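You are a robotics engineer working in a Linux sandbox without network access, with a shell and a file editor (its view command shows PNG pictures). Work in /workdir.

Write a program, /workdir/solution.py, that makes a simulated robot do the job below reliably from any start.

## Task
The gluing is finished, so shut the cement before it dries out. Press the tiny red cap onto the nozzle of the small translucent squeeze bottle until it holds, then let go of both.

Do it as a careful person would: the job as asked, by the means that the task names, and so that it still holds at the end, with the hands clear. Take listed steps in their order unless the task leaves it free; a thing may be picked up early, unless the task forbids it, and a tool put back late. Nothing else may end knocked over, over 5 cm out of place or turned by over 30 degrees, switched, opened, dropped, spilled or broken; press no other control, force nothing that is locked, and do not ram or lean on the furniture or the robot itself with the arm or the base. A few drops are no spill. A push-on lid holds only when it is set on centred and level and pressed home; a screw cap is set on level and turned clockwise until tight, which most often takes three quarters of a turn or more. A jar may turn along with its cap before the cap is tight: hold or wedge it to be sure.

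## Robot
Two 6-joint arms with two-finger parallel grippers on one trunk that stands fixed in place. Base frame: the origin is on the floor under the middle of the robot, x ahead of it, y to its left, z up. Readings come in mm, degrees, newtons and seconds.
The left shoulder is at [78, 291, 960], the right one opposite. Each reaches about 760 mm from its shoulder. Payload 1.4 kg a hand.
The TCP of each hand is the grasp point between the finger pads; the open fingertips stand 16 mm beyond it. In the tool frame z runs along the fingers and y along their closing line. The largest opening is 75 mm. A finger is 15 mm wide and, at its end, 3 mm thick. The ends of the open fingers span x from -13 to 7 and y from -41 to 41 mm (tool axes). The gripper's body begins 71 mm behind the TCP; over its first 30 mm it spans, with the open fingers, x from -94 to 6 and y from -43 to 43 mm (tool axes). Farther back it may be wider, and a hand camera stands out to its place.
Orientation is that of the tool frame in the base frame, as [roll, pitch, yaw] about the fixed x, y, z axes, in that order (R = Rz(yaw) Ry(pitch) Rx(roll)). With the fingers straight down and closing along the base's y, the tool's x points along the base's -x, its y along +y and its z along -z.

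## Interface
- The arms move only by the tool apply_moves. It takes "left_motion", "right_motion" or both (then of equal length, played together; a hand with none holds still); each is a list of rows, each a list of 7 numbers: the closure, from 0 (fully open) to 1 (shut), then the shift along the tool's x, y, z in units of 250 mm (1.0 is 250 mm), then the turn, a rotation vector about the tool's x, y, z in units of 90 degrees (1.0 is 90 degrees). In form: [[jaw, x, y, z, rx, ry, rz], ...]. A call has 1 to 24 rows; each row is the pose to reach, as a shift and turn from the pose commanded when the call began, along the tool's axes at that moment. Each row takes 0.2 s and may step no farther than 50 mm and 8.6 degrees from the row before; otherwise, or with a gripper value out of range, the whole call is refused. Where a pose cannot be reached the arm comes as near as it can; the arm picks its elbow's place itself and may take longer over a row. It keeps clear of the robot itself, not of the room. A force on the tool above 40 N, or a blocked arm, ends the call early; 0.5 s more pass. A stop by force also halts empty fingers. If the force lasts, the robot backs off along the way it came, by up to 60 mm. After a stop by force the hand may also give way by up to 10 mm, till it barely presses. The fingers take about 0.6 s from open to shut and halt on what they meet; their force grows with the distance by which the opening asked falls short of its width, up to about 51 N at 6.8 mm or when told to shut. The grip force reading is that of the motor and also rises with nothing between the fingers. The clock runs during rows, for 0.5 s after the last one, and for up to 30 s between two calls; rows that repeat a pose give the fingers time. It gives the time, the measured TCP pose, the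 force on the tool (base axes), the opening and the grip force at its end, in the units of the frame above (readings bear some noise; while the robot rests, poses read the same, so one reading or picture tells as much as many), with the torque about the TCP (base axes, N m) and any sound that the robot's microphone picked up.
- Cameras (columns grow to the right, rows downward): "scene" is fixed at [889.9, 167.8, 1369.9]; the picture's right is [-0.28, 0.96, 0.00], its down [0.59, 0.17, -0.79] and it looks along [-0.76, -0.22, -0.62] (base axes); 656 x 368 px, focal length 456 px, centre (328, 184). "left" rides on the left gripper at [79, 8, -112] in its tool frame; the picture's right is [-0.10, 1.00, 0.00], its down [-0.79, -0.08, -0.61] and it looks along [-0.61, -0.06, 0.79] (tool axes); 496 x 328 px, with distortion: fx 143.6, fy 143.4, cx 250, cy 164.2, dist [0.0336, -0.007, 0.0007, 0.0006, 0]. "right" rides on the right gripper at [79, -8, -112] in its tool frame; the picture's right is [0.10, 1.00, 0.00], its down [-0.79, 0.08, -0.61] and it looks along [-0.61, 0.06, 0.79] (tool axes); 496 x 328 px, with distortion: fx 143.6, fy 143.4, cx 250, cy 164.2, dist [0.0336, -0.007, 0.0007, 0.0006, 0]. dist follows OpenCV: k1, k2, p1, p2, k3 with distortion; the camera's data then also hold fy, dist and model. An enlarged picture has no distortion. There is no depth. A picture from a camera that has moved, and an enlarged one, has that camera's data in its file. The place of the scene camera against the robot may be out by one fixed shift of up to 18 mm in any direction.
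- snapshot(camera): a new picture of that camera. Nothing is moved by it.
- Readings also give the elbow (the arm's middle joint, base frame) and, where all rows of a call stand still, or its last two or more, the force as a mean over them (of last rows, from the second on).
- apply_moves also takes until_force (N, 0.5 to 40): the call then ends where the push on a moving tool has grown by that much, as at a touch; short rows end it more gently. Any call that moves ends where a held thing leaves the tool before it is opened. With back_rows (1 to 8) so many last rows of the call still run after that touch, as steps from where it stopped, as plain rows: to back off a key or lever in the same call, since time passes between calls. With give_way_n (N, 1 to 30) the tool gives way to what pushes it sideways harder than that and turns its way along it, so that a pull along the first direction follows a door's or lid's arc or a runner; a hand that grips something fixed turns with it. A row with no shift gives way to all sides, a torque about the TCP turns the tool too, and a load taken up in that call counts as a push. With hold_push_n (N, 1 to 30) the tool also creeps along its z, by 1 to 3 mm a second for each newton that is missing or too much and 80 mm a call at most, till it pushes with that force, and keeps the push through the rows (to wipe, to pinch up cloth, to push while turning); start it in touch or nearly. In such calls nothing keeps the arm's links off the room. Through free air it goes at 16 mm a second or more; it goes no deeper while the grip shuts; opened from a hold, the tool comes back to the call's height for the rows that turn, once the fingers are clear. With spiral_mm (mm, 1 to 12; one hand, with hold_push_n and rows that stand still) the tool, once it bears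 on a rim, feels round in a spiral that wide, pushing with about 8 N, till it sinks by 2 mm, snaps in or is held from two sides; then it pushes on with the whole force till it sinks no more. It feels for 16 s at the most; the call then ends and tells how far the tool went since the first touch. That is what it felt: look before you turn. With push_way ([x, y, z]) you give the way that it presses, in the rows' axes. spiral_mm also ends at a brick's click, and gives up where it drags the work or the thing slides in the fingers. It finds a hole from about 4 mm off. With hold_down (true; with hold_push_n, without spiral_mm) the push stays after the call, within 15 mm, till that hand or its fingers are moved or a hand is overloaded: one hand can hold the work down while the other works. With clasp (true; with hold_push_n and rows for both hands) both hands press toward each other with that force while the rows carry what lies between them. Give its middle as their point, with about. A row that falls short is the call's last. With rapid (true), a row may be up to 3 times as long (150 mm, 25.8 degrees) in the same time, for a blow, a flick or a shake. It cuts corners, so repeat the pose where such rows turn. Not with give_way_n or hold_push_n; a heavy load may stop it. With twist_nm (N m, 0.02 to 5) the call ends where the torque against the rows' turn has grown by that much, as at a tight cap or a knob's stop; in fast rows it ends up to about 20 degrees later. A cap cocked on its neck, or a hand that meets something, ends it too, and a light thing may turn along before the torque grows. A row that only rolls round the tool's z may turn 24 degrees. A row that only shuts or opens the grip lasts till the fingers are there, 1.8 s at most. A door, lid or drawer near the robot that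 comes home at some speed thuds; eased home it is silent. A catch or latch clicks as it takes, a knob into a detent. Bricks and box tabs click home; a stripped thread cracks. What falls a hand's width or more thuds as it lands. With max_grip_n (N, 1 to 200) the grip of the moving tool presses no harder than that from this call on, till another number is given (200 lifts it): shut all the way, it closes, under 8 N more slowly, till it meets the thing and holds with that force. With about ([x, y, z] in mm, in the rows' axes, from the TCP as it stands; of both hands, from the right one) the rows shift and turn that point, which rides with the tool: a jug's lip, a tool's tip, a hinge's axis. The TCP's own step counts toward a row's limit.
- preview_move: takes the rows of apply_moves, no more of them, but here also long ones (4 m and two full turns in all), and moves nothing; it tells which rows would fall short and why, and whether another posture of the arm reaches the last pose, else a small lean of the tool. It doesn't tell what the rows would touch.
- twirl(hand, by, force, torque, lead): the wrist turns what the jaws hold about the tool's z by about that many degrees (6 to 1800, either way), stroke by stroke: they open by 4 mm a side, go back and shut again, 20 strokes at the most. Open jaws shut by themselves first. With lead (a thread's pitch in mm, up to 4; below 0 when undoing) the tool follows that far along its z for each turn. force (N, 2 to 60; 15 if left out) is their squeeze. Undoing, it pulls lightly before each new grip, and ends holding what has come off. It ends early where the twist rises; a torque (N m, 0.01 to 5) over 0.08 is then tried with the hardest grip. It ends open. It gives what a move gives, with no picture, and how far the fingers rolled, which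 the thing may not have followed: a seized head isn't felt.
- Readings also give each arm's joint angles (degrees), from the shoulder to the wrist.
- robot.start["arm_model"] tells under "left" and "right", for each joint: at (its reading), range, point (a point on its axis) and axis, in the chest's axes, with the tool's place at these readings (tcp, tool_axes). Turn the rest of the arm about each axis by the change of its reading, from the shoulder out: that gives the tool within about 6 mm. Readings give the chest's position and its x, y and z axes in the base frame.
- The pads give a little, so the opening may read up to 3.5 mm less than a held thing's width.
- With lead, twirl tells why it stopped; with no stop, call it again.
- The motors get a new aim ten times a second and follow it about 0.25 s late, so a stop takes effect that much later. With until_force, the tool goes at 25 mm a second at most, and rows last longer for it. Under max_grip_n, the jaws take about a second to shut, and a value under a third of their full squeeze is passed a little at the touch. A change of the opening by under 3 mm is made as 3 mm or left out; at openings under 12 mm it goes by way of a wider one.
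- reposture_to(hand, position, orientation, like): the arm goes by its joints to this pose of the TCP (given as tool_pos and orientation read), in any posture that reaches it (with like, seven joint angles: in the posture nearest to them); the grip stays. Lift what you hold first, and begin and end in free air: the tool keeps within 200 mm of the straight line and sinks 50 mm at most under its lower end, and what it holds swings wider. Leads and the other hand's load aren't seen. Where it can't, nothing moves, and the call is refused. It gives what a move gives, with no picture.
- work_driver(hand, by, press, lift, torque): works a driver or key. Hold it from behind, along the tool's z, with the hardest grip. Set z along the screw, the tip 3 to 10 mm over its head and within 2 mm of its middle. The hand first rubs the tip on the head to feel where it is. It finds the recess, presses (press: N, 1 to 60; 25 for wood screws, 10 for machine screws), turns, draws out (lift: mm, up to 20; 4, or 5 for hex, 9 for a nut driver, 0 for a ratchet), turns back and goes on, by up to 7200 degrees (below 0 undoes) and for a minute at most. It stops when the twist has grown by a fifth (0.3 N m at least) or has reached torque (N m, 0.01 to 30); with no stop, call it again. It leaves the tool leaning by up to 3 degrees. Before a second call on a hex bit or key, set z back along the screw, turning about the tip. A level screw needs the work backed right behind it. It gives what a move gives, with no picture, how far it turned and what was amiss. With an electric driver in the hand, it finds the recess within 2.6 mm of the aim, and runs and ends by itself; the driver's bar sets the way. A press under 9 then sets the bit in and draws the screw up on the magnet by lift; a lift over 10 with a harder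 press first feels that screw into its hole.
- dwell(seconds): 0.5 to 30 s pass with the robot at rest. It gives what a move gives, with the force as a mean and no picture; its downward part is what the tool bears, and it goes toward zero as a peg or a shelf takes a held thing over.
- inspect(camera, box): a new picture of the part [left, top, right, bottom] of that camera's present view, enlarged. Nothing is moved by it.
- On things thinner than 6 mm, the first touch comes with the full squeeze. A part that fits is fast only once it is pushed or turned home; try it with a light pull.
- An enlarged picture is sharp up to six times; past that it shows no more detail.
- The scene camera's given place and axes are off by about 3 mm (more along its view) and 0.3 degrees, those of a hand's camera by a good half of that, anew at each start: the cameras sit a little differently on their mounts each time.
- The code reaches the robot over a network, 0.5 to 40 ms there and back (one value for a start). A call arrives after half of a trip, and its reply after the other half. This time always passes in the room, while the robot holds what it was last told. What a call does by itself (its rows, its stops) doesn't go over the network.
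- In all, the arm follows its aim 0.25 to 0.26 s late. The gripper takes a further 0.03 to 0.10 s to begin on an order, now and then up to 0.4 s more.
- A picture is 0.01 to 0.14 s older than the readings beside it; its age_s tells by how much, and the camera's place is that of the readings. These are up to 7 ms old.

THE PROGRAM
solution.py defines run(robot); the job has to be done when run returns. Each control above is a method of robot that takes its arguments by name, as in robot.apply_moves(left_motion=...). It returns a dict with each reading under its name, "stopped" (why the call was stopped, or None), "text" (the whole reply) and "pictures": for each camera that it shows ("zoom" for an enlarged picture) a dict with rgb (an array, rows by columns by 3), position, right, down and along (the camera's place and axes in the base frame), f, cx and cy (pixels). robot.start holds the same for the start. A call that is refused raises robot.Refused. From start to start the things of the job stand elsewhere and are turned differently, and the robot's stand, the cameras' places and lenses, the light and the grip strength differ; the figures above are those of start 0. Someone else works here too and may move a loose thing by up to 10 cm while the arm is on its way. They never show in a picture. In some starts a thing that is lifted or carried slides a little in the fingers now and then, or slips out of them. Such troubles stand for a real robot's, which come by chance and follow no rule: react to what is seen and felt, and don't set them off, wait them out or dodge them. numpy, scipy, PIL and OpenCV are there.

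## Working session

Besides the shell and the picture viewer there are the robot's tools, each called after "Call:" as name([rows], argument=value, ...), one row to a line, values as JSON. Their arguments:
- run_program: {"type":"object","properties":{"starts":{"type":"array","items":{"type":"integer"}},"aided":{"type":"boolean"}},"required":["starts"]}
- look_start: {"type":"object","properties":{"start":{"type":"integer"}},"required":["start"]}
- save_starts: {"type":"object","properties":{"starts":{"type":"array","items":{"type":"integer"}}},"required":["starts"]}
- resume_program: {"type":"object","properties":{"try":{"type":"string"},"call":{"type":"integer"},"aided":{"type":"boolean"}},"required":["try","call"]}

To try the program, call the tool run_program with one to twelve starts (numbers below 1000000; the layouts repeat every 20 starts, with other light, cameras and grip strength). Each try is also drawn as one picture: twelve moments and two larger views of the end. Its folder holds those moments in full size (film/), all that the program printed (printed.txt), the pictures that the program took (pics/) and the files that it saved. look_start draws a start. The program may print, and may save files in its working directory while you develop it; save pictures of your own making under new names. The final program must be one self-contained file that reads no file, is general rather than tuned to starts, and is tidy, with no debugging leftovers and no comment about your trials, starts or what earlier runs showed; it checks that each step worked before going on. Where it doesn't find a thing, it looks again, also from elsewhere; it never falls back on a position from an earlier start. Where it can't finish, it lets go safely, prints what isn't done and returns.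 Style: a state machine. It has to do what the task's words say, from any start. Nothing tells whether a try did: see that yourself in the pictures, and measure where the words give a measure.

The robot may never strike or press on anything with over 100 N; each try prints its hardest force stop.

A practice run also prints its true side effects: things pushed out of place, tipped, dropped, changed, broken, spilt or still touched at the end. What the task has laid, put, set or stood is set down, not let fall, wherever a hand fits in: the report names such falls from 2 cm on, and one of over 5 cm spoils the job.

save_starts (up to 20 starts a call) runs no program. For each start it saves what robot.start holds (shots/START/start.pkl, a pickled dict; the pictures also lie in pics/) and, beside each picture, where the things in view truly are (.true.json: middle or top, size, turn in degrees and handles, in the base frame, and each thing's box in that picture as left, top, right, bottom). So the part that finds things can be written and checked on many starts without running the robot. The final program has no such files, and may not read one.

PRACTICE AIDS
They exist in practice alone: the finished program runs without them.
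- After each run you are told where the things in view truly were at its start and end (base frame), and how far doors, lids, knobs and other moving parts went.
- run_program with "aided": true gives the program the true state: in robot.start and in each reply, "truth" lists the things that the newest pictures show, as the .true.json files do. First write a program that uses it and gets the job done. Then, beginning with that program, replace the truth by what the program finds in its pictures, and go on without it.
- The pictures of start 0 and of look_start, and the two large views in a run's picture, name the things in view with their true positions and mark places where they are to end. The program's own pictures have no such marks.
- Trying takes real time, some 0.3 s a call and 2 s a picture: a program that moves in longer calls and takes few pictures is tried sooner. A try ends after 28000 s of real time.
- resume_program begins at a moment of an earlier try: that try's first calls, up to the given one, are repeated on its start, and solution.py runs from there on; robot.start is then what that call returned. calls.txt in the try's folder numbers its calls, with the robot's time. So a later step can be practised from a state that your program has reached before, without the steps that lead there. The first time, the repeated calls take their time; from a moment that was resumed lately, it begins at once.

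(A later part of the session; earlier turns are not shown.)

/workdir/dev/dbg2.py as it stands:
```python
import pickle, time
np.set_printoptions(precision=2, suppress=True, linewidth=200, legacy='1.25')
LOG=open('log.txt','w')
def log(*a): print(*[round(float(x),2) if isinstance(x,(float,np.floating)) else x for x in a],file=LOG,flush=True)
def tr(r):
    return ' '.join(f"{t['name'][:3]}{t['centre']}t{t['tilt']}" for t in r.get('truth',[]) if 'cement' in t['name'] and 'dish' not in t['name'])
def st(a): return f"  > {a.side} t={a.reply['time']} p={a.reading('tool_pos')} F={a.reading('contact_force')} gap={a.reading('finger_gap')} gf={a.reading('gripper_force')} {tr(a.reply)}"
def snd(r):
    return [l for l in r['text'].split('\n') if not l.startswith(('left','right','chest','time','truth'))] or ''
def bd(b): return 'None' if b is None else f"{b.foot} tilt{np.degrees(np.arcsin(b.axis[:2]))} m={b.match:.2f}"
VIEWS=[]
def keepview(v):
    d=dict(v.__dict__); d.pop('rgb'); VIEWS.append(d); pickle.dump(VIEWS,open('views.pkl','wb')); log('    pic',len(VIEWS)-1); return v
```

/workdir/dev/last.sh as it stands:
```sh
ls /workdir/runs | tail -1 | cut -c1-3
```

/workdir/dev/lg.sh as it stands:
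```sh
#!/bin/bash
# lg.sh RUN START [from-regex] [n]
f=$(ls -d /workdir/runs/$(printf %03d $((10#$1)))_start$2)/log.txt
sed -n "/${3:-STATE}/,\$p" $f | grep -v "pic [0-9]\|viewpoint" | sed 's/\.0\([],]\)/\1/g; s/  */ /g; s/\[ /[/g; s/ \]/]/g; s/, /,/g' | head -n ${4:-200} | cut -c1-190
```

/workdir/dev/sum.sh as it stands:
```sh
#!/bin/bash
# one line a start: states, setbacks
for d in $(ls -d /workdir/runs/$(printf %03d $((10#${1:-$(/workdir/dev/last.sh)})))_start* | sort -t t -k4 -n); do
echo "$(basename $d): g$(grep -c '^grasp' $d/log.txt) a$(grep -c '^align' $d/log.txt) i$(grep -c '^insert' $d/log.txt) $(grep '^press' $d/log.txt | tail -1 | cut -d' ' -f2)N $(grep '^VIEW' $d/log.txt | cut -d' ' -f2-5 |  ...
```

Call:
run_program(starts=[3,4,5,9,10,12,13,15,19], aided=true)

```text
start 3: the program ran to its end; ended at 89 s after 62 calls; force stops 0; side effects: none; picture: runs/027_start3/film.png
truly, at the start (base frame, mm): squeeze bottle of plastic cement middle [556.0, 19.0, 791.0], turned 150.0 degrees; square yellow-rimmed tray middle [504.0, 381.0, 760.0], turned -42.0 degrees; red cap of the cement bottle middle [608.0, -14.0, 756.0], turned -45.0 degrees
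truly, at the end (base frame, mm): squeeze bottle of plastic cement middle [560.0, 22.0, 791.0], turned 151.0 degrees; square yellow-rimmed tray middle [504.0, 381.0, 760.0], turned -42.0 degrees; red cap of the cement bottle middle [560.0, 22.0, 834.0], turned -88.0 degrees
Setback in press: the right arm stopped short.
The cap is on the bottle.

start 4: the program ran to its end; ended at 85 s after 70 calls; force stops 0; side effects: none; picture: runs/027_start4/film.png
truly, at the start (base frame, mm): squeeze bottle of plastic cement middle [342.0, 26.0, 791.0], turned -171.0 degrees; square yellow-rimmed tray middle [433.0, 381.0, 760.0], turned -42.0 degrees; plain-headed moulding middle [653.0, 126.0, 754.0], turned -20.0 degrees
truly, at the end (base frame, mm): squeeze bottle of plastic cement middle [344.0, 27.0, 791.0], turned -172.0 degrees; square yellow-rimmed tray middle [433.0, 381.0, 760.0], turned -42.0 degrees; red cap of the cement bottle middle [344.0, 27.0, 834.0], turned -25.0 degrees
Setback in approach: the bottle has been moved.
Setback in carry: the bottle isn't where it was.
snap 9 The cap is on the bottle.

start 5: the program ran to its end; ended at 82 s after 60 calls; force stops 0; side effects: none; picture: runs/027_start5/film.png
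truly, at the start (base frame, mm): squeeze bottle of plastic cement middle [368.0, 53.0, 791.0], turned -22.0 degrees; square yellow-rimmed tray middle [469.0, 275.0, 760.0], turned -42.0 degrees
truly, at the end (base frame, mm): squeeze bottle of plastic cement middle [369.0, 53.0, 791.0], turned -22.0 degrees; red cap of the cement bottle middle [369.0, 53.0, 834.0], turned -21.0 degrees; square yellow-rimmed tray middle [469.0, 275.0, 760.0], turned -42.0 degrees; sponge middle [339.0, 622.0, 769.0]; mobile phone middle [612.0, 429.0, 754.0], turned 23.0 degrees
snap 9 The cap is on the bottle.

start 9: the program ran to its end; ended at 170 s after 128 calls; force stops 0; side effects: glue cap tipped; picture: runs/027_start9/film.png
truly, at the start (base frame, mm): squeeze bottle of plastic cement middle [613.0, 101.0, 791.0], turned 117.0 degrees; square yellow-rimmed tray middle [504.0, 310.0, 760.0], turned -42.0 degrees; red cap of the cement bottle middle [608.0, -85.0, 756.0], turned -45.0 degrees
truly, at the end (base frame, mm): squeeze bottle of plastic cement middle [613.0, 101.0, 791.0], turned 117.0 degrees; square yellow-rimmed tray middle [504.0, 310.0, 760.0], turned -42.0 degrees; red cap of the cement bottle middle [525.0, 92.0, 754.0], turned 59.0 degrees; sponge middle [375.0, 658.0, 769.0]
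Setback in carry: the left arm stopped short.
Setback in approach: the cap isn't where it was.
Setback in approach: the cap isn't where it was.
Setback in approach: the cap isn't where it was.
Setback in approach: the cap isn't where it was.
Setback in approach: the cap isn't where it was.
Setback in approach: the cap isn't where it was.
Setback in approach: the cap isn't where it was.
Setback in approach: the cap isn't where it was.
Setback in approach: the cap isn't where it was.
Setback in approach: the cap isn't where it was.
Setback in approach: the cap isn't where it was.
Setback in approach: the cap isn't where it was.
Setback in approach: the cap isn't where it was.
Setback in approach: the cap isn't where it was.
Not done: the cap isn't pressed onto the bottle.

start 10: the program ran to its end; ended at 85 s after 58 calls; force stops 0; side effects: none; picture: runs/027_start10/film.png
truly, at the start (base frame, mm): squeeze bottle of plastic cement middle [363.0, 30.0, 791.0], turned -114.0 degrees; square yellow-rimmed tray middle [504.0, 310.0, 760.0], turned -42.0 degrees; red cap of the cement bottle middle [608.0, -85.0, 756.0], turned -45.0 degrees
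truly, at the end (base frame, mm): squeeze bottle of plastic cement middle [363.0, 30.0, 791.0], turned -114.0 degrees; red cap of the cement bottle middle [363.0, 30.0, 834.0], turned -19.0 degrees; square yellow-rimmed tray middle [504.0, 310.0, 760.0], turned -42.0 degrees; sponge middle [375.0, 658.0, 769.0]
snap 9 The cap is on the bottle.

start 12: the program ran to its end; ended at 115 s after 82 calls; force stops 0; side effects: none; picture: runs/027_start12/film.png
truly, at the start (base frame, mm): squeeze bottle of plastic cement middle [466.0, 8.0, 791.0], turned 62.0 degrees; square yellow-rimmed tray middle [469.0, 275.0, 760.0], turned -42.0 degrees; red cap of the cement bottle middle [573.0, -120.0, 756.0], turned -45.0 degrees
truly, at the end (base frame, mm): squeeze bottle of plastic cement middle [467.0, 9.0, 791.0], turned 62.0 degrees; square yellow-rimmed tray middle [469.0, 275.0, 760.0], turned -42.0 degrees; red cap of the cement bottle middle [467.0, 9.0, 834.0], turned -36.0 degrees; sponge middle [339.0, 622.0, 769.0]; mobile phone middle [612.0, 429.0, 754.0], turned 23.0 degrees
Setback in carry: it is unclear how the cap sits in the fingers.
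snap 9 The cap is on the bottle.

start 13: the program ran to its end; ended at 91 s after 58 calls; force stops 0; side effects: none; picture: runs/027_start13/film.png
truly, at the start (base frame, mm): squeeze bottle of plastic cement middle [513.0, -103.0, 791.0], turned -153.0 degrees; square yellow-rimmed tray middle [469.0, 275.0, 760.0], turned -42.0 degrees; red cap of the cement bottle middle [573.0, -120.0, 756.0], turned -45.0 degrees
truly, at the end (base frame, mm): squeeze bottle of plastic cement middle [514.0, -103.0, 791.0], turned -154.0 degrees; square yellow-rimmed tray middle [469.0, 275.0, 760.0], turned -42.0 degrees; red cap of the cement bottle middle [514.0, -103.0, 834.0], turned -28.0 degrees; sponge middle [339.0, 622.0, 769.0]; mobile phone middle [612.0, 429.0, 754.0], turned 23.0 degrees
snap 9 The cap is on the bottle.

start 15: the program ran to its end; ended at 89 s after 62 calls; force stops 0; side effects: none; picture: runs/027_start15/film.png
truly, at the start (base frame, mm): squeeze bottle of plastic cement middle [530.0, -102.0, 791.0], turned 80.0 degrees; red cap of the cement bottle middle [608.0, -85.0, 756.0], turned -45.0 degrees; square yellow-rimmed tray middle [504.0, 310.0, 760.0], turned -42.0 degrees
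truly, at the end (base frame, mm): squeeze bottle of plastic cement middle [534.0, -100.0, 791.0], turned 80.0 degrees; square yellow-rimmed tray middle [504.0, 310.0, 760.0], turned -42.0 degrees; red cap of the cement bottle middle [534.0, -100.0, 834.0], turned -53.0 degrees; sponge middle [375.0, 658.0, 769.0]
snap 9 The cap is on the bottle.

start 19: the program ran to its end; ended at 83 s after 68 calls; force stops 0; side effects: glue cap tipped; picture: runs/027_start19/film.png
truly, at the start (base frame, mm): squeeze bottle of plastic cement middle [435.0, -76.0, 791.0], turned -91.0 degrees; square yellow-rimmed tray middle [469.0, 275.0, 760.0], turned -42.0 degrees
truly, at the end (base frame, mm): squeeze bottle of plastic cement middle [435.0, -76.0, 791.0], turned -91.0 degrees; red cap of the cement bottle middle [421.0, -218.0, 754.0], turned 178.0 degrees; square yellow-rimmed tray middle [469.0, 275.0, 760.0], turned -42.0 degrees; sponge middle [339.0, 622.0, 769.0]; mobile phone middle [612.0, 429.0, 754.0], turned 23.0 degrees
Setback in grasp: the cap isn't in the fingers.
The cap can't be found.
Not done: the cap isn't pressed onto the bottle.
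```

```bash
cd /workdir; dev/sum.sh
```

```text
027_start10: g3 a3 i1 9N 23,85,38,32  0.58   
027_start12: g4 a3 i1 9N 23,85,50,32  0.61   it is unclear how the cap sits in the fingers;
027_start13: g2 a3 i1 9N 23,85,28,58 23,100,-38,45  0.51   
027_start15: g5 a3 i1 9N 23,100,50,32  0.73   
027_start19: g2 a0 i0 N    the cap isn't in the fingers;
027_start3: g5 a3 i1 6N 23,85,38,32 23,100,38,32  0.77   the right arm stopped short;
027_start4: g2 a2 i1 9N 23,85,50,32  0.62   the bottle has been moved;the bottle isn't where it was;
027_start5: g3 a4 i1 9N 23,85,50,32  0.3   
027_start9: g4 a0 i0 N   thud  the left arm stopped short;the cap isn't where it was;the cap isn't where it was;the cap isn't where it was;the cap isn't where it was;the cap isn't where it was;the cap isn't where it was;the cap isn't where it was;the cap isn't where it was;the cap isn't where it was;the cap isn't where it was;the cap isn't where it was;the cap isn't where it was;the cap isn't where it was;the cap isn't where it was;
```

```bash
cd /workdir; dev/lg.sh 27 9 "STATE grasp" 24; echo ====; dev/lg.sh 27 19 "STATE plan" 22; echo ====; dev/lg.sh 27 3 "STATE insert" 22; echo ===;  dev/lg.sh 27 12 "STATE carry" 8; echo ===; grep -B7 SETBACK runs/027_start4/log.txt | cut -c1-150 | grep -v "pic "
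```

```text
STATE grasp
 > left t=15.4 p=[603.6 -97.3 826.4] F=[-6. 5.1 0.5] gap=21.8 gf=0.1 squ[613,101,791]t0 red[608,-85,756]t0 
 cap left [603.83 -98.35 761.62] tilt[1.22 3.49] m=1.00
 > left t=18.9 p=[600.7 -93.9 798.4] F=[1. -1. 1.7] gap=21.8 gf=0.1 squ[613,101,791]t0 red[608,-85,756]t0 
 cap left [605.24 -93.73 762.55] tilt[-1.64 6.07] m=1.00
grasp [-4.56 5.02 -18.44] [-2.33 1.78 -5.3]
 > left t=22.1 p=[597.5 -88.1 781.4] F=[1.4 -1.4 0.6] gap=21.8 gf=0.1 squ[613,101,791]t0 red[608,-85,756]t0 
 cap left [605.22 -93.8 762.97] tilt[-2.88 6.9] m=0.99
grasp [1.34 0.94 -1.] [-0.54 1.7 -6.66]
 > left t=24.8 p=[598.2 -87.8 778.7] F=[-1. 0.9 0.] gap=21.8 gf=0.1 squ[613,101,791]t0 red[608,-85,756]t0 
 cap left [605.95 -92.49 762.62] tilt[-2.91 6.91] m=0.99
grasp [0.78 1.66 1.35] [-0.44 1.34 -4.23]
 > left t=27.4 p=[599.9 -87.4 780.] F=[-1. 0.5 0.6] gap=21.8 gf=0.2 squ[613,101,791]t0 red[608,-85,756]t0 
 cap left [606.24 -92.45 762.84] tilt[-3.04 7.05] m=0.99
grasp [-0.18 0.64 0.26] [-1.09 2.12 -5.29]
 > left t=29.1 p=[599.5 -87. 778.7] F=[-2.7 2.3 1.2] gap=7.4 gf=22.3 squ[613,101,791]t0 red[608,-86,757]t3 
 > left t=30.5 p=[594.3 -83.5 787.4] F=[1.5 -1.7 -2.7] gap=7.4 gf=22.7 squ[613,101,791]t0 red[602,-81,764]t3 
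hold [7.51 -0.11 15.86] [-1.17 -0.69 -1.01] 2.61 [599.75 -88.65 771.53] tilt[-2.05 3.31] m=0.79
STATE carry
 > left t=33.2 p=[597.2 -83.9 875.5] F=[-1. 0.1 -2.4] gap=7.4 gf=22.8 squ[613,101,791]t0 red[605,-83,852]t3 
pose tilt 0 lean 46.79
 > left t=35.9 p=[606.4 70.4 891.2] F=[0.1 -0.5 -1.1] gap=0.0 gf=39.1 squ[613,101,791]t0 red[530,99,754]t96 ['heard: thud','stopped in row 9 (left hand): the held thing left the tool; the co
SETBACK the left arm stopped short
STATE recover
====
STATE plan
plan [0.2 0. 19.21 34. 0. 50.01 85.65 107.79]
STATE approach
 > right t=16.8 p=[402.3 -180.1 910.2] F=[-2.6 -0.7 -0.6] gap=75.0 gf=0.0 squ[435,-76,791]t0 red[573,-120,756]t0 
fingers [-0.12 -0.01 0.44]
 > right t=19.2 p=[523.9 -137. 891.1] F=[-4.6 -1.3 -1.2] gap=22.2 gf=0.0 squ[435,-76,791]t0 red[573,-120,756]t0 
 cap right [572.91 -114.81 742.7] tilt[2.64 -2.5] m=1.00
 bottle scene 0.24 [589.99 141.44 708.69] tilt[-1.86 -3.88] m=0.28
 bottle scene 0.71 [437.24 -71.76 743.59] tilt[0.26 0.5] m=0.77
 bore 0.02 [-1.75 -0.51]
STATE grasp
 > right t=22.6 p=[568. -117.5 804.6] F=[-4.4 -3. 1.1] gap=22.2 gf=0.0 squ[435,-76,791]t0 red[573,-120,756]t0 
 cap right [570.91 -116.91 747.11] tilt[3.06 -2.4] m=1.00
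 > right t=25.8 p=[570.3 -118.7 783.4] F=[0.3 1.3 0.1] gap=22.2 gf=0.2 squ[435,-76,791]t0 red[573,-120,756]t0 
 cap right [571.55 -119.85 748.43] tilt[2.47 -2.69] m=1.00
grasp [-2.34 -3.57 -15.97] [-1.1 -0.86 -3.32]
 > right t=28.8 p=[569.6 -121.9 767.1] F=[2.3 1.4 1.1] gap=22.2 gf=0.1 squ[435,-76,791]t0 red[573,-120,756]t0 
 cap right [572.6 -120.59 747.92] tilt[1.78 -2.88] m=0.98
grasp [0.03 -0.92 -0.2] [-1.65 -0.89 -2.97]
 > right t=30.6 p=[567.1 -122. 765.9] F=[-2.3 -1.5 0.8] gap=0.0 gf=28.7 squ[435,-76,791]t0 red[427,-219,754]t96 
 > right t=32.1 p=[562.6 -123.7 782.] F=[0. 0.4 -1.9] gap=0.0 gf=29.1 squ[435,-76,791]t0 red[421,-218,754]t96 
SETBACK the cap isn't in the fingers
====
STATE insert
 > right t=63.0 p=[557.6 14.3 837.4] F=[-3.8 -2.7 2.5] gap=6.2 gf=23.0 squ[556,18,791]t0 red[556,18,836]t3 
 track 0.52 [558.49 17.38 742.18] tilt[-0.09 -1.43] m=0.52
 bore -0.03 [-1.01 -1.31]
 track 0.67 [560.95 12.29 752.16] tilt[-3.12 0.62] m=0.77
 bore 0.08 [-0.78 0.01]
hold [10.31 -0.01 15.91] [0.09 -0.15 -0.19] 1.68 [562.97 18.33 819.67] tilt[0.54 -1.17] m=0.75
 side 0.71 [557.83 10.69 829.57] tilt[-4.11 -0.09] m=0.73
 offset [0.21 -0.22 -4.18] misfit [-0.01 0.14 -0. -0.16]
insert [0.21 -0.22 -4.18]
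STATE press
 > right t=65.1 p=[557.3 14.4 836.6] F=[-2.8 -1.5 5.2] gap=6.2 gf=22.9 squ[556,18,791]t0 red[556,18,835]t3 
press 3 [-0.3 0.1 -0.8]
 > right t=67.1 p=[557. 13.8 835.5] F=[-2.7 -1.2 7.8] gap=6.2 gf=22.7 squ[556,18,791]t0 red[556,18,835]t3 
press 6 [-0.6 -0.5 -1.9]
 > right t=69.5 p=[560.1 15.9 838.9] F=[0.6 0.8 0.1] gap=6.2 gf=23.2 squ[560,21,794]t3 red[558,20,836]t4 ['heard: snap','stops so far: 1','stopped in row 7 (right hand): the arm was blocked;
SETBACK the right arm stopped short
STATE recover
STATE release
 > right t=70.4 p=[559.1 15.3 837.4] F=[-0.6 0.4 -1.2] gap=6.2 gf=23.1 squ[559,20,792]t3 red[557,19,835]t3 ['stops so far: 1'] 
 > right t=71.5 p=[558.7 15. 837.] F=[0.2 0.1 -0.2] gap=40.2 gf=0.1 squ[560,22,791]t0 red[560,22,834]t0 ['stops so far: 1'] 
 > right t=73.2 p=[555.3 12.4 860.8] F=[-1.2 -0.1 -2.5] gap=40.2 gf=0.1 squ[560,22,791]t0 red[560,22,834]t0 ['stops so far: 1'] 
===
STATE carry
 > right t=25.2 p=[567.5 -125.4 878.6] F=[0.6 0. -2.9] gap=7.2 gf=42.7 squ[466,8,791]t0 red[570,-120,869]t4 
pose tilt 0 lean 33.73
 > right t=27.8 p=[446.1 -6.7 893.7] F=[3.4 2. -0.3] gap=7.2 gf=42.9 squ[466,8,791]t0 red[450,-2,885]t2 
hold [7.79 0.06 18.32] [1.41 0.12 1.06] 0.26 [449.32 -5.39 874.09] tilt[1.19 0.25] m=0.34
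SETBACK it is unclear how the cap sits in the fingers
STATE recover
pose tilt 0 lean 32.91
===
   bottle scene 0.39 [555.1  230.16 703.71] tilt[-2.7   3.97] m=0.46
   bottle scene 0.34 [324.31 354.66 687.45] tilt[-3.17  3.17] m=0.42
   bottle scene 0.56 [ 617.35 -198.31  733.65] tilt[ 2.56 -0.57] m=0.66
      bore 0.06 [-1.85  1.14]
SETBACK the bottle has been moved
--
  > right t=32.6 p=[533.1 -11.6 877.7] F=[-0.3 -0.2 -2.5] gap=7.7 gf=23.4 squ[342.0, 26.0, 791.0]t0 red[535.0, -16.0, 859.0]t3  
pose tilt 0 lean 30.95
  > right t=35.1 p=[ 608.2 -197.4  904.8] F=[-11.9  -2.5  -3. ] gap=7.7 gf=24.1 squ[342.0, 26.0, 791.0]t0 red[609.0, -198.0, 889.0]t3  
hold [ 5.79 -0.05 15.6 ] [-0.11 -0.   -0.01] 0.87 [ 611.42 -197.37  888.47] tilt[-1.24 -0.39] m=0.70
   bottle right 0.28 [ 632.67 -205.1   770.98] tilt[ 0.46 -0.38] m=0.61
SETBACK the bottle isn't where it was
```

```bash
cd /workdir; wc -l dev/*.py; cat dev/build.py
```

```text
     7 dev/build.py
   562 dev/core.py
    59 dev/core2.py
   511 dev/core_v1.py
    27 dev/dbg.py
    13 dev/dbg2.py
    23 dev/ds.py
    18 dev/e1.py
    22 dev/e10.py
     9 dev/e11.py
    22 dev/e2.py
    30 dev/e3.py
    17 dev/e4.py
    13 dev/e5.py
    17 dev/e6.py
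    18 dev/e7.py
    30 dev/e8.py
    76 dev/e9.py
     3 dev/fake.py
   519 dev/job.py
   374 dev/job_v1.py
    33 dev/kin.py
    53 dev/lib.py
    18 dev/mont.py
    34 dev/n1.py
     9 dev/pic.py
    19 dev/t1.py
    21 dev/t2.py
    14 dev/t3.py
    11 dev/t4.py
    17 dev/t5.py
    63 dev/vis.py
    21 dev/x1.py
    11 dev/x2.py
    25 dev/x3.py
    13 dev/x4.py
    12 dev/x5.py
  2744 total
import sys
final='final' in sys.argv
core=open('/workdir/dev/core.py').read(); job=open('/workdir/dev/job.py').read()
extra=''.join(open(f'/workdir/dev/{a}.py').read() for a in sys.argv[1:] if a!='final')
if final: s=''.join(l for l in (core.rstrip()+'\n\n\n'+job).splitlines(True) if not l.rstrip().endswith('#D'))
else: s=core+'\n'+open('/workdir/dev/dbg2.py').read()+'\n'+job+'\n'+extra
compile(s,'s','exec'); open('/workdir/solution.py','w').write(s); print(s.count('\n'),'lines')
```

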